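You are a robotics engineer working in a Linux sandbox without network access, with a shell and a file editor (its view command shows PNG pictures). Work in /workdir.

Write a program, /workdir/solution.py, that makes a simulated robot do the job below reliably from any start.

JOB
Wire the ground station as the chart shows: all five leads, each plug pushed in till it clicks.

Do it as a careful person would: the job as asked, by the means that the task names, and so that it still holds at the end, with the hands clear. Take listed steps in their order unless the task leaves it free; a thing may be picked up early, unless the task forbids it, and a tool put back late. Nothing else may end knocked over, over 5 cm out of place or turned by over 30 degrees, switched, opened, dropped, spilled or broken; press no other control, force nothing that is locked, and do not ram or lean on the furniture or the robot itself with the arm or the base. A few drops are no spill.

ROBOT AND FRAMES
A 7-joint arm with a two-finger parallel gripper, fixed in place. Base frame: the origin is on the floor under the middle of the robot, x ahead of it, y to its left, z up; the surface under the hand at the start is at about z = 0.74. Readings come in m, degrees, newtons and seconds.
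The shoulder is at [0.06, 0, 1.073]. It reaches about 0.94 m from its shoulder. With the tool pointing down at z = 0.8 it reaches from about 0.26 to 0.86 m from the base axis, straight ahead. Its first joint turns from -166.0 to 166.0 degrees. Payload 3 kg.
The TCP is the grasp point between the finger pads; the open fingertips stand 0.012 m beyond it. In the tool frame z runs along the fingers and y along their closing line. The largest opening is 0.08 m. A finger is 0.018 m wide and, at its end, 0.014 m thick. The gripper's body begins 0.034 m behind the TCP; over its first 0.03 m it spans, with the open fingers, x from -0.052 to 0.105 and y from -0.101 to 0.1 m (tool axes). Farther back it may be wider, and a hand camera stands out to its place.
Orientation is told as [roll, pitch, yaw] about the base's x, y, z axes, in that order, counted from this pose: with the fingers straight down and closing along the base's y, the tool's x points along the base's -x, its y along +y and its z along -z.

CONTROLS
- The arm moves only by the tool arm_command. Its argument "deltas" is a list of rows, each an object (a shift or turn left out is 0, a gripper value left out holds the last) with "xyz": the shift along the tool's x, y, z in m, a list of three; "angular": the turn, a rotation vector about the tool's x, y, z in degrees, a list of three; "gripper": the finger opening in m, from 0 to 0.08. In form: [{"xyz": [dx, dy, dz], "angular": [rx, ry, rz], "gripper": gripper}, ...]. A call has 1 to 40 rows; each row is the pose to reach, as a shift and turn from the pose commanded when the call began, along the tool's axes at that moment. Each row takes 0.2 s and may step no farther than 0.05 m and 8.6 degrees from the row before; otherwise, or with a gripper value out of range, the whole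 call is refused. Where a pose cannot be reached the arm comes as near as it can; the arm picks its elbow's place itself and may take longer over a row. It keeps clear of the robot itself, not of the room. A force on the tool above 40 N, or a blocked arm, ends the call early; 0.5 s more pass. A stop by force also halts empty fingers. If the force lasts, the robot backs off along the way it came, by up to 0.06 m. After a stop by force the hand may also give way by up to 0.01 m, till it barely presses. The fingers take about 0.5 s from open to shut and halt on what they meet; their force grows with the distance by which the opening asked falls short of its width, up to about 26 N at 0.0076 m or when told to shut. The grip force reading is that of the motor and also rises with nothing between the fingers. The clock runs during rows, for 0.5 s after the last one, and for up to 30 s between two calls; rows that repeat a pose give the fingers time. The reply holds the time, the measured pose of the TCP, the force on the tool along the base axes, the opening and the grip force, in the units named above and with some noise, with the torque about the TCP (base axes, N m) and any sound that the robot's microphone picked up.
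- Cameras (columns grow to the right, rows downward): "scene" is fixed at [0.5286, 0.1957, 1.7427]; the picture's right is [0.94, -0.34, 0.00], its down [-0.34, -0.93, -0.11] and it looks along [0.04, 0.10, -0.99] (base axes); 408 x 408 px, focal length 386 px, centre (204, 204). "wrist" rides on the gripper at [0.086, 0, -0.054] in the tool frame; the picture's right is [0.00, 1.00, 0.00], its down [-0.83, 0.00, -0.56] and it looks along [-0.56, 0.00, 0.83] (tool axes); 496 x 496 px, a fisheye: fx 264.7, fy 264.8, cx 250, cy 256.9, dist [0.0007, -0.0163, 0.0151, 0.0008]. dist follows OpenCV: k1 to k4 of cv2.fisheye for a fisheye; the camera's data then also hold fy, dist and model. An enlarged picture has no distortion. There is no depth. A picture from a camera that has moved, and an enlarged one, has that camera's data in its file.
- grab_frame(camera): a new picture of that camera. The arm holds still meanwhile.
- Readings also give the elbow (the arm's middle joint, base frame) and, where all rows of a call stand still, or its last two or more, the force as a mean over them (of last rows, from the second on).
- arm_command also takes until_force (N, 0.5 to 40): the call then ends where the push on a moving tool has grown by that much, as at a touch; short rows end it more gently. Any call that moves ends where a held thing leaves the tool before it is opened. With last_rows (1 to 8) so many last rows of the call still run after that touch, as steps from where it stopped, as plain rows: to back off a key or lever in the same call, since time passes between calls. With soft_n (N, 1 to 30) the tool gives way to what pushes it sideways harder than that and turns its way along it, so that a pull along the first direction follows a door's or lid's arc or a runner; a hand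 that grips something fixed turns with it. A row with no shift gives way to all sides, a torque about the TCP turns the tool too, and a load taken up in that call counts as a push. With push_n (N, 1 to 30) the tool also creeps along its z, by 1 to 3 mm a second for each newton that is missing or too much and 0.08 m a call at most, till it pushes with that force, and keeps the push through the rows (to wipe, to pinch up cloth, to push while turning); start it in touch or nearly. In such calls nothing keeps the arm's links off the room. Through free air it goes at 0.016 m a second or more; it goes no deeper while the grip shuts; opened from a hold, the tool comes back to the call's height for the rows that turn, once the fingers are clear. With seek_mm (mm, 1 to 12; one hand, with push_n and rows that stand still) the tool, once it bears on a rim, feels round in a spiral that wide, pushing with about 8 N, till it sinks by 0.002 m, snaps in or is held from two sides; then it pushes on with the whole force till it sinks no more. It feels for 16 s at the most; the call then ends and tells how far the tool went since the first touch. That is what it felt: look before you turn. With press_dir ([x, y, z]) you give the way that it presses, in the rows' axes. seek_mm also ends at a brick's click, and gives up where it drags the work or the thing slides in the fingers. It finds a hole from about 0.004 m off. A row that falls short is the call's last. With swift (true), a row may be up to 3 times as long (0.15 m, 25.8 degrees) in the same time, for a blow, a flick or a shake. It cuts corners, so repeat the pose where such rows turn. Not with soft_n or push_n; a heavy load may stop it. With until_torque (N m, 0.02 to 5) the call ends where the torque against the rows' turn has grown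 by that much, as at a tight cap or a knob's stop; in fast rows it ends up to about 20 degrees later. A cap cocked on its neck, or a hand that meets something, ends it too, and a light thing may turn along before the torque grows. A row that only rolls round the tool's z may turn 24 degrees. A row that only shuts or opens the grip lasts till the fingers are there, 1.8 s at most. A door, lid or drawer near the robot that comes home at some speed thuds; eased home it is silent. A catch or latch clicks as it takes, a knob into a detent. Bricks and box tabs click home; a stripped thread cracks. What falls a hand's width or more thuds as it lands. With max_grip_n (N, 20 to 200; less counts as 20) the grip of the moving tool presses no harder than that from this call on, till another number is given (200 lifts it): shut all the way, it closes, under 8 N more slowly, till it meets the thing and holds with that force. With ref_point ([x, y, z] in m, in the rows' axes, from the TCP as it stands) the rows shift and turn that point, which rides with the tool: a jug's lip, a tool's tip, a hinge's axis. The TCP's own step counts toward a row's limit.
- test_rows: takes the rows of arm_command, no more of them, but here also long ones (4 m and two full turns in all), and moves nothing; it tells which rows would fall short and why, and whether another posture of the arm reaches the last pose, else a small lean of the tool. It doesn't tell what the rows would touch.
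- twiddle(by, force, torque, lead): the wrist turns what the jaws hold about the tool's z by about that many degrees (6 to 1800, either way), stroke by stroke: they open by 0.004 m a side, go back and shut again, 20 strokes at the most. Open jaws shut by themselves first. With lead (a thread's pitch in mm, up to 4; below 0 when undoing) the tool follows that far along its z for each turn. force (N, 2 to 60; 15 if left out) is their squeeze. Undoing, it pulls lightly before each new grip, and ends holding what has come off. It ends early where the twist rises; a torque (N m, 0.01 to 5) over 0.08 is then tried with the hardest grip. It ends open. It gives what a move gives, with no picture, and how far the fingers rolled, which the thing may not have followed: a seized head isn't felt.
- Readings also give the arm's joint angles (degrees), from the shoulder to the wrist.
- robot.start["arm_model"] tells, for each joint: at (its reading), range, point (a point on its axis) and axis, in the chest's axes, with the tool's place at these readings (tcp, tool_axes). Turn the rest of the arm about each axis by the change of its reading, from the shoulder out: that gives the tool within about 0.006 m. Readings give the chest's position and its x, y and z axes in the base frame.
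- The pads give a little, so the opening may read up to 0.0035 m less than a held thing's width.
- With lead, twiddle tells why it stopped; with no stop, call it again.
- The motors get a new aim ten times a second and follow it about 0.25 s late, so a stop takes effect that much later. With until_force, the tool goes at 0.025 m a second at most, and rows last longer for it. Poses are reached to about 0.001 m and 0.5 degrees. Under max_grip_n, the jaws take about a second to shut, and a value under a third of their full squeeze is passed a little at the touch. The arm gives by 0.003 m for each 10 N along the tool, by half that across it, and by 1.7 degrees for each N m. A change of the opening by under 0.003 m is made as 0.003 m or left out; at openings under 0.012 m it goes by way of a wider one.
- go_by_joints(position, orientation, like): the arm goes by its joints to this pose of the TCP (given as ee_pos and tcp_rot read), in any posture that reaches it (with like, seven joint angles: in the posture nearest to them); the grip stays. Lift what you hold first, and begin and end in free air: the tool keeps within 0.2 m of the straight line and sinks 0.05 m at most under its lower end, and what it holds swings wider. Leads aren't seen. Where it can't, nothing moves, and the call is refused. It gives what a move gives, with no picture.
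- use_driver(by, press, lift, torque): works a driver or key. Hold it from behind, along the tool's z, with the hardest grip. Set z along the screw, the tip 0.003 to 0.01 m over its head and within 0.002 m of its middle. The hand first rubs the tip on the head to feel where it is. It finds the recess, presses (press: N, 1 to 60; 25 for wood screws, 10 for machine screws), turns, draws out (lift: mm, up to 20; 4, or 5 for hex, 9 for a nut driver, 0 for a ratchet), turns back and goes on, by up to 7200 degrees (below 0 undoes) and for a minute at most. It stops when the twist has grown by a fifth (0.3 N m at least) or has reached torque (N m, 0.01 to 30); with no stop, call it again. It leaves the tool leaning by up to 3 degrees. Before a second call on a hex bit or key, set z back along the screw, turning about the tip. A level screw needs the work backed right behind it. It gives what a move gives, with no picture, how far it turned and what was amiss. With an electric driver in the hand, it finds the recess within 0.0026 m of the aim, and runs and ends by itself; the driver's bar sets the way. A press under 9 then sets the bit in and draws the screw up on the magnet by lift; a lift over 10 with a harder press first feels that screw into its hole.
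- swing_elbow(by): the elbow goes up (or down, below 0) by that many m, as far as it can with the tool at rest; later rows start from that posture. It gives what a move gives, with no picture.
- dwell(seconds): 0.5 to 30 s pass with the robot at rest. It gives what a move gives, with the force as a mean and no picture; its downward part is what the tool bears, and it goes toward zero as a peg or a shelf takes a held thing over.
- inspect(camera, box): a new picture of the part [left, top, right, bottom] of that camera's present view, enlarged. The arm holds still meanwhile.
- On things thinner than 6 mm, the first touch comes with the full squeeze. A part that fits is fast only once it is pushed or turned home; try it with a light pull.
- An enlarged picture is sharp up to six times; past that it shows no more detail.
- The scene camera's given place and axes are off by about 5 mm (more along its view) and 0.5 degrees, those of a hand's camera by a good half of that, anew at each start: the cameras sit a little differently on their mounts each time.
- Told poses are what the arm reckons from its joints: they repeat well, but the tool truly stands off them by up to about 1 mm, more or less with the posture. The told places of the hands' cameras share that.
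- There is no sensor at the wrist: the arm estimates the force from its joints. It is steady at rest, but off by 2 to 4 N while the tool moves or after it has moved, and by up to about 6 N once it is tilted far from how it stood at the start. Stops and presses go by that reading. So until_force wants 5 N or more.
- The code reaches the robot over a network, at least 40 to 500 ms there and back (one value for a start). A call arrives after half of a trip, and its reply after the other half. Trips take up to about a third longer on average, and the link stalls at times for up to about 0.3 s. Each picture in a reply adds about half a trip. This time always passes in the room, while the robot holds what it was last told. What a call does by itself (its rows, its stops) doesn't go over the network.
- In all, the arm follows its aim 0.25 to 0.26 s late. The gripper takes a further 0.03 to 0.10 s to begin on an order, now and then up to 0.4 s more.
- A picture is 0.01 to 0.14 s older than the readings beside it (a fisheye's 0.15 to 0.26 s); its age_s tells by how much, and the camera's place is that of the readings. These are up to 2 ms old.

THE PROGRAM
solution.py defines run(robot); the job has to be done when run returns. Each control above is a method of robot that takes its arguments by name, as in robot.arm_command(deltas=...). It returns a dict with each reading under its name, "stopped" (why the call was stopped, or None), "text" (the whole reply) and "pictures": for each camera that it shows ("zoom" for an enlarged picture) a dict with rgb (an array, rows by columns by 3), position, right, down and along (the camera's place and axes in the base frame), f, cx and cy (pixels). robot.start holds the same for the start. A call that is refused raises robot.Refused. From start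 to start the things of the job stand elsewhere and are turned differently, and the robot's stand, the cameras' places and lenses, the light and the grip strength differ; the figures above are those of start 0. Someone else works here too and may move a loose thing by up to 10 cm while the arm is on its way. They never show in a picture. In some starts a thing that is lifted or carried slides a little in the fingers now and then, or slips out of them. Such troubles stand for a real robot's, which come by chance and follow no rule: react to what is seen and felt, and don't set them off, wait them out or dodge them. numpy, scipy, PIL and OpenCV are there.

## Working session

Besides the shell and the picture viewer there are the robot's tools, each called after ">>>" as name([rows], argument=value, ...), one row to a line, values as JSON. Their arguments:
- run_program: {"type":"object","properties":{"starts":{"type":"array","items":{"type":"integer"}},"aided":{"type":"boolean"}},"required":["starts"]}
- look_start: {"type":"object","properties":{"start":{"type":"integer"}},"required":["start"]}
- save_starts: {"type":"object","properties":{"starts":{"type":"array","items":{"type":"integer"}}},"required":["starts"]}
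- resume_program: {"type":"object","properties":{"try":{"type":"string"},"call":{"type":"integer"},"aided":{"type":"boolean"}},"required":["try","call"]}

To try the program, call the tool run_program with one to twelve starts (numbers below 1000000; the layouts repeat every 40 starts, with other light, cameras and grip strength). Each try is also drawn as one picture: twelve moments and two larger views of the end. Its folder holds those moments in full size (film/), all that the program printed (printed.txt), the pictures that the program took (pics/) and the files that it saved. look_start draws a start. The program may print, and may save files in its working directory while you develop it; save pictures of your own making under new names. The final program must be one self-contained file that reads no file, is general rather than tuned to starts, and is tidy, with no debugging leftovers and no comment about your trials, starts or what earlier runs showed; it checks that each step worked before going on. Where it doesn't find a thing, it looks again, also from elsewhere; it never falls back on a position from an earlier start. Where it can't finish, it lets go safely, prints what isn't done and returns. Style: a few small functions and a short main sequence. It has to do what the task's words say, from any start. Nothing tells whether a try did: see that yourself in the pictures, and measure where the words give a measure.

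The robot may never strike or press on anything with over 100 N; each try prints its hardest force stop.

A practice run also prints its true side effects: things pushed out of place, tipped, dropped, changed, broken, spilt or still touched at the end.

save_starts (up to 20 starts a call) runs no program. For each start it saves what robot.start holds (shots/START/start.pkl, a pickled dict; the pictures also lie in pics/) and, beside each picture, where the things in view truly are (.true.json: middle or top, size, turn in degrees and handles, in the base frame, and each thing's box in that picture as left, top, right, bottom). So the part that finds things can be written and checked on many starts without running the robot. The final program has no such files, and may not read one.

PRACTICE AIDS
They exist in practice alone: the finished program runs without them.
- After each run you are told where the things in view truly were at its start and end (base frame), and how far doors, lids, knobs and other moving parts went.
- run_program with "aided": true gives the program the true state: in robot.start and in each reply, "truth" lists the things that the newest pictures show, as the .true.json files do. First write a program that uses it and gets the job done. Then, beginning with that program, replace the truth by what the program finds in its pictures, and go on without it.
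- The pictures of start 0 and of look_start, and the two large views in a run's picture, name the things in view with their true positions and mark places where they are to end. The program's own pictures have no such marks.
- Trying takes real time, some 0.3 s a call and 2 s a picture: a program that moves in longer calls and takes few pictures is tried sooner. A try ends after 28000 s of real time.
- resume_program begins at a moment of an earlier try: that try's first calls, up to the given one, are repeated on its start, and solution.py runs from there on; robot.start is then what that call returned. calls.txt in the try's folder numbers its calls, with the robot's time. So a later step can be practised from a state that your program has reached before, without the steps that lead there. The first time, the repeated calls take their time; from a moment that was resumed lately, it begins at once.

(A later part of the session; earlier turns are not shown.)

```bash
cd /workdir && sed -n 330,760p solution.py
```

```text
    picture = arm.look(apply(arm.measured, tips)).picture
    view = View(picture, tool, arm.mount)
    across, down = np.meshgrid(span(6 * MM, step), span(6 * MM, step))
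    pattern = np.where((down > 0) | (across > 4.8 * MM), 0.5, across > 0).astype(np.float32)
    for side in (-1, 1):
        corner = (PAD_CORNER + arm.gap / 2 * Y) * (1, side, 1)
        seen = view.sample(grid(corner, side * Y, span(14 * MM, step), Z, span(14 * MM, step)))
        score = cv2.matchTemplate(seen.mean(2), pattern, cv2.TM_CCOEFF_NORMED)
        outward, _, deeper = peak(score, step)
        if score.max() > 0.7:
            sightings.append(Sighting(corner, tool, picture,
                                      view.project(corner + (0, side * outward, deeper))))
    return sightings


def adjust(arm, sightings):
    """Fits the station's frame, the camera's mount and the fingers' place; gives the misfit."""
    def unpack(x):
        shift, turn, camera_shift, camera_turn, fingers = x.reshape(5, 3)
        frame = pose(arm.frame[:3, 3] + shift * MM, euler('xyz', turn + (0, 0, yaw_of(arm.frame))))
        return frame, pose(camera_shift * MM, euler('xyz', camera_turn)), pose(fingers * MM)

    def misfit(x):
        frame, mount, tip = unpack(x)
        errors = []
        for point, tool, picture, pixel in sightings:
            view = View(picture, frame if tool is None else tool @ tip, mount)
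            scale = np.linalg.norm(point - view.eye) / picture['f'] / MM
            errors += list((view.project(point) - pixel) * scale * (1 if tool is None else 3))
        spread = np.array([30, 30, 30, 0.02, 0.1, 5, 4, 4, 4, 0.4, 0.4, 0.4, 1, 1, 1])
        return np.array([*errors, *(0.2 * x / spread), 0.2 * (frame[2, 3] - TABLE) / MM])

    fit = least_squares(misfit, np.zeros(15), loss='soft_l1', f_scale=0.4)
    arm.calibrate(*unpack(fit.x))
    return np.sqrt(np.mean(fit.fun[:2 * len(sightings)] ** 2)) * MM


def survey(arm):
    """Looks at the sockets from several sides, to fix their places and the camera's mount."""
    arm.move(hand((0.225, -0.12, 0.24)), rest=2, grip=0.08)
    whole = View(arm.robot.grab_frame(camera='wrist')['pictures']['wrist'])
    score, frame = find_boxes([whole], apply(arm.frame, (0.228, 0, 0)), 0.36, 0.004,
                              yaw_of(arm.frame) + np.arange(-12, 13))
    if score < 1.3:
        return False
    arm.calibrate(frame, np.eye(4), np.eye(4))
    arm.move(hand((0.225, -0.15, 0.09), 0, -15))
    fingers = sight_fingers(arm, 0.06) + sight_fingers(arm, 0.02)
    arm.move(arm.command, grip=0.08)
    sightings = []
    for x, heading, lean in [(0.225, 0, 25), (0.06, 0, 25), (0.06, 25, 0), (0.06, -25, 0),
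                             (0.19, 25, 0), (0.27, -25, 0), (0.39, 0, 25), (0.39, 25, 5),
                             (0.39, -25, 5)]:
        place = (x, 0, 0.09 + 0.001 * lean) - 0.055 * euler('z', heading) @ Y
        arm.move(arm.within_reach(hand(place, heading, lean)), rest=2)
        sockets = [socket for socket in SOCKETS if abs(socket.x - x) < 0.09]
        view = arm.look([corners(mouth(socket), (0.015, 0, 0.015)) for socket in sockets])
        sightings += sight_sockets(view, sockets, 0.008 if len(sightings) > 4 else 0.02)
        error = adjust(arm, sightings + fingers) if sightings else np.inf
    return len(sightings) >= 16 and len(fingers) >= 3 and error < 0.7 * MM


def find_station(arm):
    """Sets the arm's frame to the station's; looks again from higher up and round about."""
    robot, start = arm.robot, arm.measured
    views = [View(picture) for picture in robot.start['pictures'].values()]
    for swing in (0, -40, 40, None):
        score, frame = max((find_boxes(some, (0.2, 0), 0.95, 0.008, range(-180, 180, 4))
                            for some in (views, views[:1], views[1:])), key=lambda found: found[0])
        if score > 1.0:
            arm.calibrate(frame, np.eye(4), np.eye(4))
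            if survey(arm):
                return True
        if swing is not None:
            lookout = pose(0.08 * Z, euler('z', swing)) @ start
            arm.move(shifted(arm.command, 0.1 * Z), np.linalg.inv(arm.frame) @ lookout, rest=2)
            views = [View(robot.grab_frame(camera=name)['pictures'][name])
                     for name in ('scene', 'wrist')]
    return False



# ---------------------------------------------------------------- seeing the leads

COLOURS = ['yellow', 'red', 'white', 'blue', 'black']


def shades(rgb):
    """Each pixel's lightness, and its blue and its red against its green, on a log scale."""
    red, green, blue = np.moveaxis(np.log(cv2.GaussianBlur(rgb.astype(np.float32), (0, 0), 0.6) + 8), -1, 0)
    return np.dstack([red, blue - green, red - green])


def against_table(rgb):
    """The shades less those of the bare wood round about."""
    full = shades(rgb)
    small = full[::4, ::4]
    wood = (abs(small[..., 1] + 0.33) < 0.2) & (abs(small[..., 2] - 0.16) < 0.2) & (small[..., 0] > 4.5)
    table = middle = np.median(small[wood], 0) if wood.any() else np.float32([5.2, -0.3, 0.15])
    for _ in range(3):
        wood = (abs(small - table) < (0.45, 0.09, 0.07)).all(2)[..., None].astype(np.float32)
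        weight = cv2.GaussianBlur(wood, (0, 0), 7)[..., None]
        table = (cv2.GaussianBlur(small * wood, (0, 0), 7) + 0.01 * middle) / (weight + 0.01)
    return full - cv2.resize(table, full.shape[1::-1])


def lead_colours(rgb):
    """How much each pixel looks like each of the leads."""
    light, blue, red = np.moveaxis(against_table(rgb), -1, 0)
    cool = blue - red
    reddish, bluish = ramp(red, 0.15, 0.55), ramp(cool, 0.5, 0.7)
    yellowish = ramp(blue, -0.15, -0.52) * ramp(red, 0.35, 0.2) * ramp(light, -0.7, -0.5)
    pale = ramp(cool, 0.1, 0.24) * ramp(light, -0.5, -0.3)
    dark = ramp(2.5 * cool - light, 0.5, 0.85) * ramp(light, -0.3, -0.5) * ramp(cool, -0.2, -0.05)
    return np.array([yellowish, reddish, pale * (1 - bluish), bluish, dark * (1 - bluish)], np.float32)


class LeadView(View):
    """A view that is sorted into the colours of the leads."""

    def __init__(self, view):
        self.picture, self.camera, self.eye = view.picture, view.camera, view.eye
        self.colours = lead_colours(self.picture['rgb'])

    def likeness(self, points):
        """For each colour, how much of it is seen at a grid of points; NaN outside the picture."""
        pixels = np.clip(self.project(points), -1e4, 1e4).astype(np.float32)
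        return np.array([cv2.remap(layer, pixels, None, cv2.INTER_LINEAR, borderValue=np.nan)
                         for layer in self.colours])


def agreed(views, points):
    """The mean likeness over the views that show each point, and the least sign of any lead."""
    seen = np.array([view.likeness(points) for view in views])
    count = np.isfinite(seen[:, 0]).sum(0)
    least = np.nan_to_num(seen.sum(1), nan=9).min(0)
    return np.nansum(seen, 0) / np.maximum(count, 1), np.where(count > 1, least, 0)


def carve(views, flat, floor):
    """Points over a level grid that every view shows as part of a lead, and the colour of each."""
    points, colours = [], []
    for height in np.arange(2, 48, 3) * MM:
        layer = flat + height * Z
        mean, least = agreed(views, layer)
        solid = (least > 0.45) & (mean.max(0) > 0.55) & (layer[..., 1] < -0.004 - 0.55 * height)
        solid &= ~(floor & (mean.argmax(0) == COLOURS.index('black')))
        points.append(layer[solid])
        colours.append(ndimage.uniform_filter(mean * solid, (1, 3, 3)).argmax(0)[solid])
    return np.vstack(points), np.array(COLOURS)[np.concatenate(colours)]


# A plug's pose has its origin in the middle of its body, and its y axis out through its nose.
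Plug = namedtuple('Plug', 'colour kind pose score')


def propped(plug):
    """Whether its cable holds the plug up off the table."""
    return abs(pitch_of(plug.pose)) > 8 or plug.pose[2, 3] > 0.011


def plug_parts(kind):
    """Points whose hulls make up a plug's body and its strain relief."""
    turn = np.linspace(0, 2 * np.pi, 16, endpoint=False)
    circle = np.outer(np.cos(turn), X) + np.outer(np.sin(turn), Z)
    half, edge = np.array([kind.width, kind.body, kind.height]) / 2, 1.4 * MM
    if kind.round:
        body = [circle * (half[0] - less) + side * (half[1] - edge + less) * Y
                for side in (-1, 1) for less in (0, edge)]
    else:
        body = [corners((0, 0, 0), half - 0.6 * edge * (1 - axis)) for axis in (X, Y, Z)]
    relief = [circle * 3.5 * MM - half[1] * Y, circle * 2.7 * MM - (half[1] + RELIEF) * Y]
    return np.vstack(body), np.vstack(relief)


def silhouette(view, parts, place):
    mask = np.zeros(view.colours.shape[1:], np.uint8)
    for part in parts:
        pixels = np.clip(view.project(apply(place, part)), -1e3, 2e3)
        cv2.fillConvexPoly(mask, cv2.convexHull(np.int32(pixels * 16)), 255, cv2.LINE_8, 4)
    return mask


def taken_in(evidence, mask):
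    return cv2.mean(evidence, mask)[0] * cv2.countNonZero(mask)


def showing(views, plug):
    return [view for view in views if np.isfinite(view.likeness(plug.pose[None, None, :3, 3])).all()]


def climb(score, steps):
    """Climbs from zero to a peak of the score, by ever smaller steps."""
    x = np.zeros(steps.shape[1])
    best = score(x)
    for size in (2, 1, 0.5, 0.25):
        for _ in range(8):
            trials = x + size * np.vstack([steps, -steps])
            scores = [score(trial) for trial in trials]
            if max(scores) <= best:
                break
            x, best = trials[np.argmax(scores)], max(scores)
    return x


def refine_plug(views, plug):
    """Fits a loose plug's place, height, heading and pitch to the views that show it."""
    views, parts = showing(views, plug), plug_parts(plug.kind)
    evidence = []
    for view in views:
        own = view.colours[COLOURS.index(plug.colour)]
        table = np.clip(1 - 0.7 * view.colours.sum(0) - 0.3 * own, 0, 1)
        evidence.append((own - table) / max(cv2.countNonZero(silhouette(view, parts, plug.pose)), 1))

    def place(x):
        return plug.pose @ pose(x[:3] * MM, euler('ZX', x[3], x[4]))

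    def score(x):
        trial = place(x)
        return sum(taken_in(signs, silhouette(view, parts, trial)) for view, signs in zip(views, evidence))

    sight = np.mean([view.eye for view in views], 0) - plug.pose[:3, 3]
    sight = sight @ plug.pose[:3, :3] / sight[2]
    steps = [(1, 0, 0, 0, 0), (0, 1, 0, 0, 0), (*sight, 0, 0), (0, 0, 0, 3, 0), (0, 0, 0, 0, 4), (*-sight, 0, 4)]
    return plug._replace(pose=place(climb(score, np.array(steps))))


def best_outline(views, plug, parts, moves):
    """Of the given moves of a plug, the one that lays its parts' outline on its colour's edges."""
    views, edges = showing(views, plug), []
    for view in views:
        own = view.colours[COLOURS.index(plug.colour)]
        blur = MM * view.picture['f'] / np.linalg.norm(plug.pose[:3, 3] - view.eye)
        edges.append(own - cv2.GaussianBlur(own, (0, 0), blur))
    return max(moves, key=lambda move: sum(taken_in(signs, silhouette(view, parts, plug.pose @ move))
                                           for view, signs in zip(views, edges)))


def seated(socket):
    return Plug(socket.colour, socket.kind, pose(mouth(socket) - socket.kind.body / 2 * Y), 1)


def stands_out(views, points, socket):
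    """How far out or askew the plug at a socket seems; infinite if none is there."""
    tail = points - mouth(socket) + (socket.kind.body + 6 * MM) * Y
    if np.sum((abs(tail) < (0.007, 0.009, 0.007)).all(1)) < 25:
        return np.inf
    aside, _, up = tail[(abs(tail) < (0.014, 0.009, 0.012)).all(1)].mean(0)
    plug, parts, front = seated(socket), plug_parts(socket.kind), socket.kind.body / 2 * Y
    drawn = best_outline(views, plug, parts, [pose(-out * Y) for out in np.arange(0, 6, 0.25) * MM])
    swung = best_outline(views, plug, parts, [pose(front, euler('z', turn)) @ pose(-front) for turn in range(-12, 13)])
    return max(-drawn[1, 3], 0.45 * MM * abs(yaw_of(swung)), 0.7 * abs(aside), 0.7 * abs(up - 2 * MM) - 1.5 * MM)


def plug_stencil(kind):
    """Points on and about a lying plug, with weights for showing its colour there."""
    wide, long = kind.width / 2, kind.body / 2
    along = np.linspace(-0.85, 0.85, 7) * long
    groups = [(1.0, [(x * (wide - 1.5 * MM), y) for x in (-1, 0, 1) for y in along]),
              (0.3, [(0, -long - y * MM) for y in (2, 5, 8, 11, 14)]),
              (-0.5, [(x * (wide + 2.5 * MM), y) for x in (-1, 1) for y in along]),
              (-0.4, [(x * wide, long + y * MM) for x in (-0.8, 0.8) for y in (3, 6)]
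               + [(0, long + kind.nose + y * MM) for y in (3, 6, 9)]),
              (-0.2, [(x * max(wide - MM, 5.5 * MM), -long - y * MM) for x in (-1, 1) for y in (4, 8)])]
    return (np.array([point for _, points in groups for point in points]),
            np.array([weight / len(points) for weight, points in groups for _ in points]))


def find_plugs(views, flat, floor, cables, sockets):
    """Plugs for the given sockets that lie at a level grid of millimetres, the likeliest first."""
    mean = agreed(views, flat)[0] * (flat[..., 1] < -0.008)
    mean[COLOURS.index('black'), floor] = 0
    headings, found = np.arange(-180, 180, 5), []
    for colour, kind in dict.fromkeys((socket.colour, socket.kind) for socket in sockets):
        own = mean[COLOURS.index(colour)]
        likeness = np.pad(own + 0.4 * np.clip(mean.sum(0) - own, 0, 1), 40)
        cells = np.argwhere((cv2.blur(own, (7, 7)) > 0.5) & (cv2.blur(own, (41, 41)) < 0.6))
        points, weights = plug_stencil(kind)
        offsets = np.rint([points @ euler('z', heading)[:2, :2].T / MM for heading in headings]).astype(int) + 40
        scores = np.array([likeness[cells[:, :1] + offset[:, 1], cells[:, 1:] + offset[:, 0]] @ weights
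                           for offset in offsets])
        while scores.size and scores.max() > 0.6:
            turn, cell = np.unravel_index(scores.argmax(), scores.shape)
            place = pose(flat[tuple(cells[cell])], euler('z', headings[turn]))
            found.append(facing(cables[colour], Plug(colour, kind, place, scores.max())))
            scores[:, np.linalg.norm(cells - cells[cell], axis=1) < 4] = 0
    plugs = []
    for plug in sorted(found, key=lambda plug: -plug.score):
        wanted = sum(fits(plug, socket) for socket in sockets) > sum(fits(plug, other) for other in plugs)
        if wanted and not any(overlap(other, plug) for other in plugs):
            plug = refine_plug(views, plug)
            if not any(overlap(other, plug) for other in plugs):
                plugs.append(plug)
    return plugs


def fits(plug, other):
    return (plug.colour, plug.kind) == (other.colour, other.kind)


def overlap(plug, other):
    """Whether the two are sightings of one plug."""
    across, along, _ = apply(np.linalg.inv(plug.pose), other.pose[:3, 3])
    return (plug.colour == other.colour and abs(across) < plug.kind.width / 2 + 3 * MM
            and abs(along) < plug.kind.body / 2 + 8 * MM)


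def follow_cable(points, plug):
    """Poses along the plug's cable, a centimetre apart, as far as it can be followed."""
    place = apply(plug.pose, -(plug.kind.body / 2 + RELIEF - 3 * MM) * Y)
    heading, poses = yaw_of(plug.pose), []
    for _ in range(14):
        near = points[np.linalg.norm((points - place)[:, :2], axis=1) < 0.02]
        support = {}
        for turn in range(-24, 25, 4):
            across, along, _ = ((near - place) @ euler('z', heading + turn)).T
            ahead = (abs(across) < 2.5 * MM) & (along < -4 * MM) & (along > -0.017)
            weight = len(np.unique((near[ahead, :2] / MM).round(), axis=0)) * (1 - abs(turn) / 100)
            support[weight] = heading + turn, near[ahead, 2]
        if max(support) < 3:
            break
        heading, heights = support[max(support)]
        place = place - 0.01 * euler('z', heading) @ Y
        place[2] = CABLE / 2 if heights.min() < 3 * MM else np.median(heights)
        poses.append(pose(place, euler('z', heading)))
    return poses


def facing(points, plug):
    """The plug with its tail where its cable leaves; it scores less if a cable leaves at both ends."""
    turned = plug._replace(pose=plug.pose @ pose(-4 * MM * Y, euler('z', 180)))
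    behind, ahead = (len(follow_cable(points, each)) for each in (plug, turned))
    plug = turned if ahead > behind + 2 else plug
    return plug._replace(score=plug.score - 0.08 * np.clip(min(behind, ahead) - 1, 0, 3))


# The leads as points with colours, the loose plugs, and how far out each socket's plug stands.
Scene = namedtuple('Scene', 'points colours plugs outs')


def scan(arm, shift):
    """Looks over the table in a zigzag, which `shift` moves back and aside."""
    stops = [(-0.01 + 0.105 * count, *((-0.12, -5) if count % 2 else (-0.06, -15))) for count in range(6)]
    views = []
    for x, y, lean in stops if arm.command[0, 3] < 0.25 else stops[::-1]:
        arm.move(arm.within_reach(hand((x + shift / 2, y - shift, 0.18), 0, lean)), rest=1, step=0.045, grip=0.06)
        middle, half = np.clip(1.15 * x - 0.02, 0.06, 0.52), 0.15 + abs(shift)
        views.append(LeadView(arm.look([(middle - half, -0.12, 0), (middle + half, -0.12, 0),
                                        (middle, -0.1 - half, 0), (middle, 0, 0.03)])))
    return views


def make_out(views, bare):
    """What the views show of the leads; `bare` is a socket that was felt to be empty, or None."""
    field = grid(np.array([0.3, -0.15, 0]), X, span(0.38, MM), Y, span(0.15, MM))
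    no_wood = (agreed(views, field)[0].sum(0) > 0.5) & (field[..., 1] < -0.012)
    floor = ndimage.maximum_filter(ndimage.minimum_filter(no_wood, 33), 75)
    points, colours = carve(views, field[::2, ::2], floor[::2, ::2])
    cables = {colour: points[colours == colour] for colour in COLOURS}
    outs = {socket: np.inf if socket == bare else stands_out(views, cables[socket.colour], socket)
            for socket in SOCKETS}
    empty = [socket for socket in SOCKETS if outs[socket] == np.inf]
    return Scene(points, colours, find_plugs(views, field + 5 * MM * Z, floor, cables, empty), outs)


def lost_ends(scene):
    """Stand-ins for the plugs that are not seen, where their cables lie farthest out of the way."""
    ends = []
    for socket in SOCKETS:
        low = scene.points[(scene.colours == socket.colour) & (scene.points[:, 2] < 0.012)]
        if (scene.outs[socket] == np.inf and len(low) > 50
                and not any(fits(plug, socket) for plug in scene.plugs + ends)):
            end = low[np.linalg.norm(low - np.clip(low, (0.05, -0.22, 0), (0.5, -0.1, 1)), axis=1).argmax()]
            plugs = [Plug(socket.colour, socket.kind, pose(end, euler('z', heading)) @ pose(-0.01 * Y), 0)
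                     for heading in range(0, 360, 20)]
            ends.append(max(plugs, key=lambda plug: len(follow_cable(low, plug))))
    return ends


# ---------------------------------------------------------------- choosing a grasp

# The fingers come down at `entry` and go on to `tool`; they take the plug itself or its cable.
Grasp = namedtuple('Grasp', 'cost plug tool entry opening by_cable')
FINGER_HALF, FINGER_THICK, FINGERTIP = 9 * MM, 14 * MM, 12 * MM
RIM = np.array([corner for along in np.linspace(-1, 1, 25)
                for corner in ((along, 1, 0), (along, -1, 0), (1, along, 0), (-1, along, 0))])
PALM = MM * np.vstack([RIM * (21, 102, 0) + (0, 0, -34), RIM * (12, 17, 0) + (-41, 0, -46),
                       RIM * (17, 14, 0) + (92, 0, -51)])
# Ways in: how far from the grasp the fingers come down, and whether they slide from there over the lead.
SLIDES = ([(side * far * Y, False) for side in (-1, 1) for far in (0.014, 0.026)]
          + [(far * euler('z', angle) @ Y, True) for angle in range(0, 360, 45) for far in (0.016, 0.03)])


def walls(scene):
    """What the hand must keep off: the left, right, front and top of each fixed thing."""
    plugs = [(socket.x - socket.kind.width / 2 - 2 * MM, socket.x + socket.kind.width / 2 + 2 * MM,
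              -socket.kind.body - RELIEF - 3 * MM, SOCKET_Z + socket.kind.height / 2 + MM)
             for socket in SOCKETS if scene.outs[socket] < np.inf]
    return np.array([(-0.028, 0.484, -3 * MM, BOX_TOP + 1.5 * MM), (-0.1, 1, 0.049, 1), (0.73, 1, -0.08, 1)]
                    + plugs)


def has_room(arm, fixed, tool, opening):
    """Whether the arm reaches that pose with its hand clear of the fixed things."""
    fingers = [RIM * (FINGER_HALF, opening / 2 + FINGER_THICK + flare, 0) + (FINGERTIP - 3.5 * flare) * Z
               for flare in (0, 5 * MM, 11 * MM)]
    x, y, z = apply(tool, np.vstack([PALM, *fingers])).T[..., None]
    left, right, front, top = fixed.T
    return (-125 < heading_of(tool) < 195 and arm.overreach(tool)[0] < 0
            and not np.any((x > left) & (x < right) & (y > front) & (z < top)))


def low_hand(place, heading, lean):
    """The hand with the lowest corner of its fingertips just over the place."""
    tilt = np.radians(lean)
    return hand(place + (FINGERTIP * np.cos(tilt) + FINGER_HALF * np.sin(tilt) + 0.8 * MM) * Z, heading, lean)


def lean_of(tool):
    return np.degrees(np.arcsin(-tool[2, 0]))


def crowding(points, place, heading, opening, margin=1.5 * MM):
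    """For each point, how surely it lies under or between fingers that come down at the place."""
    across, along, _ = ((points - place) @ euler('z', heading)).T
    inside = np.minimum(FINGER_HALF - abs(along), opening / 2 + FINGER_THICK - abs(across))
    return ramp(inside, -margin, margin)


def way_in(points, place, top, heading, opening):
    """The cost and the start of the best way in: straight down, or pushing aside what hangs over."""
```

```bash
cd /workdir && sed -n 760,1179p solution.py
```

```text
    """The cost and the start of the best way in: straight down, or pushing aside what hangs over."""
    there = crowding(points, place, heading, opening) * (points[:, 2] > place[2] + MM)
    ways = [(0.4 * there.sum(), np.zeros(3))]
    for offset, over in SLIDES if ways[0][0] > 1.5 else []:
        offset = euler('z', heading) @ offset + max((top + 2.5 * MM if over else 5 * MM) - place[2], 0) * Z
        low = points[:, 2] < place[2] + offset[2] + MM
        blocked = there[low].sum() + crowding(points[~low], place + offset, heading, opening).sum()
        ways.append((1 + 50 * np.linalg.norm(offset) + 0.4 * blocked, offset))
    return sorted(ways, key=lambda way: way[0])


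def strangers(scene, plug, strip, half_width, within=0.07):
    """The points round about a strip of the plug's lead, less those of the strip itself."""
    across, along, _ = apply(np.linalg.inv(strip), scene.points).T
    own = (abs(across) < half_width + 3 * MM) & (scene.colours == plug.colour)
    nose = apply(np.linalg.inv(plug.pose), scene.points) - (0, plug.kind.body / 2 + 3 * MM, 0)
    metal = (abs(nose) < (plug.kind.nose_width / 2 + 3 * MM, plug.kind.nose, 8 * MM)).all(1)
    return scene.points[(np.hypot(across, along) < within) & ~own & ~metal]


def grasps(arm, scene, plug, socket):
    """Ways to take the plug, and ways to pinch its cable so as to draw it clear."""
    fixed, width = walls(scene), plug.kind.width
    spots = []
    points = strangers(scene, plug, plug.pose, width / 2)
    for along, rise, skew in itertools.product((-3, 0, -7), (0, 4.3), (0, -10, 10, -20, 20, -32, 32)):
        place = apply(plug.pose, along * MM * Y) * (1, 1, 0) + rise * MM * Z
        cost = abs(along + 2) / 4 + (skew / 16) ** 2 + 0.7 * rise + 20 * max(0.9 - plug.score, 0)
        spots.append((cost, points, place, max(plug.pose[2, 3], 5 * MM) + plug.kind.height / 2, yaw_of(plug.pose),
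                      skew, width, False))
    for count, spot in enumerate(follow_cable(scene.points[scene.colours == plug.colour], plug)[1:11]):
        points, place = strangers(scene, plug, spot, CABLE / 2), spot[:3, 3] * (1, 1, 0)
        place[2] = max(spot[2, 3] - 7 * MM, -0.3 * MM)
        spots += [(6 + 0.4 * count + abs(skew) / 20, points, place, spot[2, 3] + CABLE, yaw_of(spot),
                   skew, CABLE + 3 * MM, True) for skew in (0, -20, 20, -40, 40)]
    for cost, points, place, top, heading, skew, width, by_cable in spots:
        slant = np.radians(abs(skew))
        opening = width / np.cos(slant) + 2 * FINGER_HALF * np.tan(slant) + 6 * MM
        for lean in (0, 3, 6, 10, 13):
            tool = low_hand(place, heading + skew, lean)
            at_socket = hand(mouth(socket) + (0, -0.008, 0.007), 0, lean)
            if has_room(arm, fixed, tool, opening) and (by_cable or arm.overreach(at_socket)[0] < 0):
                ways = way_in(points, place, top, heading + skew, opening)
                extra, offset = next(way for way in ways if has_room(arm, fixed, shifted(tool, way[1]), opening))
                yield Grasp(cost + extra + (lean / 8) ** 2, plug, tool, shifted(tool, offset), opening, by_cable)
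                break


def pairings(scene):
    """Each loose plug with its socket, such that a lead with like ends does not cross itself."""
    for socket in SOCKETS:
        sockets = [other for other in SOCKETS if fits(socket, other) and scene.outs[other] == np.inf]
        plugs = [plug for plug in scene.plugs if fits(plug, socket)]
        if plugs and socket in sockets:
            rightward = sum(plug.pose[:3, 0] for plug in plugs) + 0.5 * X
            plugs.sort(key=lambda plug: apply(plug.pose, -0.07 * Y) @ rightward)
            yield plugs[min(sockets.index(socket), len(plugs) - 1)], socket


def drawback(scene, plug, socket):
    """How much harder this plug, if it goes in next, makes the rest of the job.

    Its lead will hang over the plugs under its arch, and sweep others along on its way there.
    """
    other = next(other for other in SOCKETS if other.colour == socket.colour and other != socket)
    part = np.linspace(0, 1, 60)
    arch = np.c_[socket.x + (other.x - socket.x) * part ** 2 * (3 - 2 * part), -0.03 - 0.57 * part * (1 - part)]
    covered = sum(ramp(np.linalg.norm(arch - loose.pose[:2, 3], axis=1).min(), 0.035, 0.015)
                  for loose in scene.plugs if loose.colour != plug.colour)
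    if scene.outs[other] < np.inf:
        return 2 * covered
    middle = np.mean([loose.pose[:2, 3] for loose in scene.plugs if loose.colour == plug.colour], 0)
    way = np.linalg.norm((middle - ((socket.x + other.x) / 2, 0)) * (0.6, 1))
    return 2 * covered + 70 * way + 15 * (other == SOCKETS[0]) + 5 * (other == SOCKETS[-1])


def choose(arm, scene, tried):
    """The best grasp and its socket; grasps like those already tried count as worse."""
    options = []
    for plug, socket in pairings(scene):
        cost = drawback(scene, plug, socket)
        for grasp in grasps(arm, scene, plug, socket):
            near = 0.03 if grasp.by_cable else 0.012
            again = sum(2.5 * ramp(np.linalg.norm((old.tool - grasp.tool)[:3, 3]), near, 0.003)
                        + 2 * (old.by_cable == grasp.by_cable and overlap(old.plug, plug))
                        for old in tried if old.plug.colour == plug.colour)
            options.append((cost + grasp.cost + again, grasp, socket))
    return min(options, key=lambda option: option[0], default=(0, None, None))[1:]


def pushed_along(points, start, move):
    """For each point, how far shut fingers would push it on a straight move."""
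    far = np.linalg.norm(move[:2])
    ahead, aside = ((points - start)[:, :2] @ [[move[0], -move[1]], [move[1], move[0]]] / far).T
    return (far + 0.012 - ahead) * ((ahead > 0) & (abs(aside) < 0.018))


def parking(arm, scene, plug, tool, tries, dragged):
    """A pose for the tool that brings the plug to a place where it is easy to take.

    The more tries it has taken, the farther the plug is brought. The farther back the cable is
    held, the more the plug follows only a pull along it.
    """
    fixed, least = walls(scene), 0.015 + 0.011 * (tries % 6)
    grip = np.linalg.inv(pose(plug.pose[:3, 3], euler('z', yaw_of(plug.pose)))) @ tool
    points = strangers(scene, plug, plug.pose, 0.012, 0.2)
    back = (tool - plug.pose)[:3, 3] * (1, 1, 0)
    trailing = ramp(np.linalg.norm(back), 0.025, 0.08)
    heading = yaw_of(plug.pose)
    heading -= np.clip(heading - np.clip(heading, -15, 15), -45, 45) * (1 - trailing)
    opening, options = plug.kind.width + 0.012, []
    for x, y in itertools.product(np.arange(0.01, 0.58, 0.01), np.arange(-0.2, -0.055, 0.01)):
        move = np.array([x, y, 0]) - plug.pose[:3, 3] * (1, 1, 0)
        far = np.linalg.norm(move)
        if least < far < (least + 0.065 if dragged else 0.16):
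            target = pose((x, y, plug.kind.height / 2), euler('z', heading)) @ grip
            if all(has_room(arm, fixed, each, opening) for each in (target, low_hand((x, y, 0), heading, 3))):
                cost = 30 * far + 0.1 * min(crowding(points, (x, y, 0), heading, opening, 0.012).sum(), 80)
                if dragged:
                    pushed = pushed_along(points, tool[:3, 3], (target - tool)[:3, 3])
                    cost += 0.3 * ramp(pushed, 0.012, 0.045).sum()
                    cost += 200 * trailing * (far - move @ back / np.linalg.norm(back))
                options.append((cost, target))
    return min(options, key=lambda option: option[0], default=(0, shifted(tool, -0.03 * Y)))[1]


# ---------------------------------------------------------------- handling the plugs

CARRY_Z, ROUNDS = 0.066, 60
# Where to feel for a socket's mouth, in millimetres across and up from the first guess.
PROBES = [(0, 0), (0, 1.5), (0, -1.5), (1.3, 0), (-1.3, 0), (0, 3), (0, -3)]


def at_height(tool, height):
    return shifted(tool, (height - tool[2, 3]) * Z)


def let_go(arm, width):
    """Opens the fingers and takes the hand up."""
    arm.move(arm.command, rest=1, grip=min(width + 0.012, 0.08))
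    arm.move(at_height(arm.command, max(arm.command[2, 3], 0.09)), step=0.015)


def reach_for(arm, grasp):
    """Brings the open fingers round the plug or its cable; tells whether they got there."""
    above = at_height(grasp.entry, max(grasp.entry[2, 3] + 0.018, 0.056))
    if not arm.move(at_height(grasp.entry, 0.1), above, rest=1, step=0.04, grip=grasp.opening):
        return False
    arm.trim(above, 0.5 * MM)
    lag = arm.command[:3, 3] - above[:3, 3]
    level = max(grasp.entry[2, 3], grasp.tool[2, 3] + 2.5 * MM)
    for target, step in ((at_height(grasp.entry, level), 3), (at_height(grasp.tool, level), 3), (grasp.tool, 1.3)):
        if not any(arm.move(shifted(target, lag), step=step * MM, until_force=9) for _ in range(2)):
            break
    return np.linalg.norm((arm.measured - grasp.tool)[:3, 3]) < 5.5 * MM


def shut_on(arm, width):
    """Shuts the fingers; tells whether they hold something that wide."""
    if not arm.move(arm.command, grip=0):
        arm.move(arm.command, grip=0)
    return -2.5 * MM < arm.gap - width < 0.5 * MM


def off_the_table(arm):
    """How far the fingertips stand above their lowest grasp."""
    return (arm.measured - low_hand(0 * Z, 0, lean_of(arm.measured)))[2, 3]


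def flatten(arm, plug):
    """Holds a propped plug lightly and presses it flat on the table."""
    low = arm.command
    on_its_nose = 3 * MM - (plug.kind.body / 2 + plug.kind.nose + 3 * MM) * plug.pose[2, 1]
    arm.move(at_height(low, max(max(plug.pose[2, 3], on_its_nose) + FINGERTIP - 4 * MM, low[2, 3])))
    arm.move(arm.command, grip=plug.kind.width - 1.5 * MM)
    for force in (16, 20, 24):
        arm.move(at_height(low, FINGERTIP - 5 * MM), step=0.002, until_force=force)
        if off_the_table(arm) < 1.5 * MM:
            break
    arm.move(at_height(arm.command, arm.measured[2, 3]))


def take(arm, grasp):
    """Takes hold of a loose plug or its cable; tells whether that worked."""
    if not reach_for(arm, grasp):
        return False
    if propped(grasp.plug) and not grasp.by_cable:
        flatten(arm, grasp.plug)
    return shut_on(arm, CABLE if grasp.by_cable else grasp.plug.kind.width)


def lying_in_hand(arm, plug):
    """The plug as the shut fingers have lined it up: level, and on the table or on a cable."""
    tool, height = arm.measured, plug.kind.height / 2
    turn = euler('z', heading_of(tool))
    along = (plug.pose - tool)[:3, 3] @ turn[:, 1]
    if plug.pose[2, 3] > height + 3 * MM and not propped(plug):
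        height = plug.pose[2, 3]
    return plug._replace(pose=at_height(pose(tool[:3, 3] + along * turn[:, 1], turn), height))


def back_out(arm, scene, plug, entry):
    """Draws the held plug back from under any cable that its nose would take along."""
    across, along, height = apply(np.linalg.inv(plug.pose), scene.points).T
    tip = plug.kind.body / 2 + plug.kind.nose
    behind = np.where(scene.colours == plug.colour, 0.01, (entry - plug.pose)[:3, 3] @ plug.pose[:3, 1])
    over = ((abs(across) < plug.kind.width / 2 + 3 * MM) & (along < tip + 4 * MM) & (along > behind)
            & (height > np.where(np.isin(scene.colours, (plug.colour, 'white', 'black')), 15 * MM, 4 * MM)))
    if over.sum() >= 15:
        far = tip + 8 * MM - np.percentile(along[over], 10)
        raised = shifted(arm.command, 3 * MM * Z)
        arm.move(raised, shifted(raised, -far * plug.pose[:3, 1] * (1, 1, 0)), step=0.004, until_force=7)


def look_at_held(arm, plug):
    return LeadView(arm.look(apply(plug.pose, corners((0, 0, -0.004), (0.02, 0.028, 0.012)))))


def held_alone(arm, plug):
    """Whether a picture shows the plug between the fingers, with no other lead across its front."""
    view = look_at_held(arm, plug)
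    front = silhouette(view, [plug_parts(plug.kind)[0] * (1, 0.7, 1) + 6 * MM * Y], plug.pose)
    shares = {colour: cv2.mean(layer, front)[0] for colour, layer in zip(COLOURS, view.colours)}
    own = shares.pop(plug.colour)
    shares.pop('black', None)
    return own > 0.3 and max(shares.values()) < 0.1


def has_slipped(arm, plug):
    """Whether the plug has left the fingers, or a picture shows its tail sunk out of them."""
    kind, step = plug.kind, 0.5 * MM
    flanks = grid(np.array([0, -kind.body, -kind.height]) / 2, X, np.array([-0.37, 0.37]) * kind.width,
                  -Z, np.arange(20) * step)
    own = look_at_held(arm, plug).likeness(apply(plug.pose, flanks))[COLOURS.index(plug.colour)]
    return arm.gap < kind.width - 3 * MM or np.nansum(own.min(1)) * step > 4.5 * MM


def press(arm, home):
    """Pushes firmly towards the tool's pose `home` and past it, then eases off."""
    arm.move(shifted(home, 11 * MM * Y), step=1.2 * MM, until_force=23)
    arm.move(shifted(arm.command, (arm.measured - arm.command)[1, 3] * Y))


def push_once(arm, kind, home):
    """Pushes the held plug at its socket; `home` is the tool's pose with the plug in."""
    before = shifted(home, -(kind.nose + 4 * MM) * Y)
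    arm.move(before, step=0.01, rest=1)
    arm.trim(before)
    lag = arm.command[:3, 3] - before[:3, 3]
    arm.move(shifted(arm.command, 2 * MM * Y))
    first = len(arm.heard)
    if kind.round:
        arm.move(shifted(home, lag - (kind.nose - 5 * MM) * Y), step=0.8 * MM, until_force=11)
    if not kind.round or (arm.measured - home)[1, 3] > 1.3 * MM - kind.nose:
        press(arm, shifted(home, lag))
    return arm.heard[first:][-1:] == ['snap']


def push_in(arm, socket, home):
    """Tries the tool's pose `home`, then places round about it, till the plug clicks or slips."""
    plug, nose = seated(socket), socket.kind.nose
    for across, up in PROBES:
        arm.move(shifted(home, (0, -nose - 0.026, 0.012)), step=0.012, rest=1)
        if has_slipped(arm, plug._replace(pose=arm.measured @ np.linalg.inv(home) @ plug.pose)):
            break
        if push_once(arm, socket.kind, shifted(home, MM * (across * X + up * Z))):
            return True
        gave_way = (arm.measured - home)[1, 3] > -MM
        arm.move(shifted(arm.command, (home - arm.command)[1, 3] * Y - (nose + 0.008) * Y), step=0.01)
        if gave_way:
            break
    return False


def lay_down(arm, target, width):
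    """Sets what is held down at the tool's pose `target`."""
    arm.move(at_height(arm.command, CARRY_Z), at_height(target, CARRY_Z), step=0.005, until_force=9)
    arm.move(at_height(arm.command, target[2, 3] + MM), step=0.004, until_force=9)
    let_go(arm, width)


def draw_clear(arm, scene, plug, start, tries):
    """Draws a plug, which the tool took at `start`, to a place with more room.

    A cable that lies on others is lifted over them, unless the fingers' gap tells of two strands.
    """
    lift = start[2, 3] > 0.0155 and arm.gap < CABLE - 0.95 * MM
    target = parking(arm, scene, plug, start, tries, not lift)
    low = low_hand(target[:3, 3] * (1, 1, 0) + 0.004 * Z, heading_of(target), lean_of(target))
    if lift:
        lay_down(arm, low, arm.gap)
    else:
        arm.move(at_height(arm.command, start[2, 3] + 0.004), low, step=0.004, until_force=7)
        let_go(arm, arm.gap)


def plug_in(arm, scene, grasp, socket, tries):
    """Takes a loose plug to its socket; tells whether it clicked home."""
    if not take(arm, grasp):
        let_go(arm, grasp.opening - 0.012)
        return False
    start = arm.measured
    if grasp.by_cable:
        draw_clear(arm, scene, grasp.plug, start, tries)
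        return False
    plug = lying_in_hand(arm, grasp.plug)
    held = np.linalg.inv(start) @ plug.pose
    aslant = propped(grasp.plug) and off_the_table(arm) > 2 * MM
    back_out(arm, scene, plug, grasp.entry)
    if aslant or not held_alone(arm, plug._replace(pose=arm.measured @ held)):
        draw_clear(arm, scene, plug, start, tries)
        return False
    home = seated(socket).pose @ np.linalg.inv(held)
    if (arm.move(at_height(arm.command, CARRY_Z), at_height(shifted(home, -0.08 * Y), CARRY_Z), step=0.018)
            and push_in(arm, socket, home)):
        let_go(arm, socket.kind.width)
        return True
    if arm.gap > 2 * MM:
        lay_down(arm, parking(arm, scene, plug, start, tries, False), socket.kind.width)
    else:
        let_go(arm, socket.kind.width)
    return False


def push_again(arm, socket, anew):
    """Takes the plug that is in the socket and presses it home; `anew`, it draws it out first."""
    lean = next((lean for lean in (0, 3, 6, 10) if arm.overreach(hand(mouth(socket), 0, lean))[0] < 0), 13)
    home = hand(seated(socket).pose[:3, 3] + (0, -3 * MM, 4 * MM), 0, lean)
    tool = shifted(home, -2 * MM * Y)
    taken = (reach_for(arm, Grasp(0, seated(socket), tool, tool, socket.kind.width + 0.014, False))
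             and shut_on(arm, socket.kind.width))
    if taken and not anew:
        press(arm, arm.command)
    elif taken:
        arm.move(shifted(arm.command, -(socket.kind.nose + 6 * MM) * Y), step=0.005)
        if not push_in(arm, socket, home):
            lay_down(arm, low_hand((socket.x, -0.11, 0), 0, lean), socket.kind.width)
            return False
    let_go(arm, socket.kind.width)
    return taken


# ---------------------------------------------------------------- the job

# How far out a latched plug may seem before it is pressed again, and how far it counts as out if unseen.
EASED, ASKEW = 1.9 * MM, 8 * MM


def look_over(arm, shift, bare, last):
    """What lies where. In the `last` check, a plug counts as out of place only if a second look agrees."""
    sounds, views = len(arm.heard), scan(arm, shift)
    while len(arm.heard) > sounds:
        sounds, views = len(arm.heard), scan(arm, shift)
    scene = make_out(views, bare)
    if last and max(scene.outs.values()) > EASED:
        again = make_out(scan(arm, shift - 0.01), bare)
        scene.outs.update({socket: min(scene.outs[socket], again.outs[socket]) for socket in SOCKETS})
    return scene


def still_home(scene, clicked, renewed, heard):
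    """Of the sockets whose plugs have clicked, those that have kept them.

    Every snap is one more plug at home and every pop one fewer; the pictures tell which it was.
    """
    kept = sorted(clicked, key=lambda socket: scene.outs[socket] - 6 * MM * renewed.count(socket))
    return kept[:max(heard.count('snap') - heard.count('pop'), 0)]


def needs_press(socket, out, presses):
    """Whether a latched plug has eased out. The red and black ones show too poorly to go without a press."""
    return out > EASED + 4 * MM * presses or (socket.colour in ('red', 'black') and not presses)


def wire(arm, clicked):
    """Plugs in one end after another, looking the table over each time; `clicked` lists the sockets done."""
    tried, renewed, pressed, bare, blind = [], [], [], None, 0
    for turn in range(ROUNDS + 1):
        scene = look_over(arm, (0, 0.012, -0.012)[turn % 3] + 0.02 * blind, bare, len(clicked) == len(SOCKETS))
        clicked[:], bare = still_home(scene, clicked, renewed, arm.heard), None
        scene.outs.update({socket: min(scene.outs[socket], ASKEW) for socket in clicked})
        eased = [socket for socket in clicked if needs_press(socket, scene.outs[socket], pressed.count(socket))]
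        hanging = [socket for socket in SOCKETS if scene.outs[socket] < np.inf and socket not in clicked]
        if (len(clicked) == len(SOCKETS) and not eased) or blind == 4 or turn == ROUNDS:
            return
        if len(clicked) == len(SOCKETS):
            pressed += eased
            for socket in eased:
                if not push_again(arm, socket, False) and scene.outs[socket] == ASKEW:
                    clicked.remove(socket)
        elif hanging:
            renewed.append(min(hanging, key=renewed.count))
            if push_again(arm, renewed[-1], True):
                clicked.append(renewed[-1])
            else:
                bare = renewed[-1]
        else:
            plugs = scene.plugs + (lost_ends(scene) if blind % 2 else [])
            grasp, socket = choose(arm, scene._replace(plugs=plugs), tried)
            blind = 0 if grasp else blind + 1
            if grasp and plug_in(arm, scene, grasp, socket, sum(fits(old.plug, socket) for old in tried)):
                clicked.append(socket)
            elif grasp:
                tried.append(grasp)


def run(robot):
    arm, clicked = Arm(robot), []
    try:
        if find_station(arm):
            wire(arm, clicked)
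        else:
            print('The ground station was not found.')
    except robot.Refused as refusal:
        print(f'The robot refused a call: {refusal}')
        let_go(arm, arm.gap)
    for socket in SOCKETS:
        if socket not in clicked:
            print(f'Not done: the {socket.colour} lead is not plugged into {socket.name}.')
    print(f'{len(clicked)} of {len(SOCKETS)} plugs have clicked home.')
```

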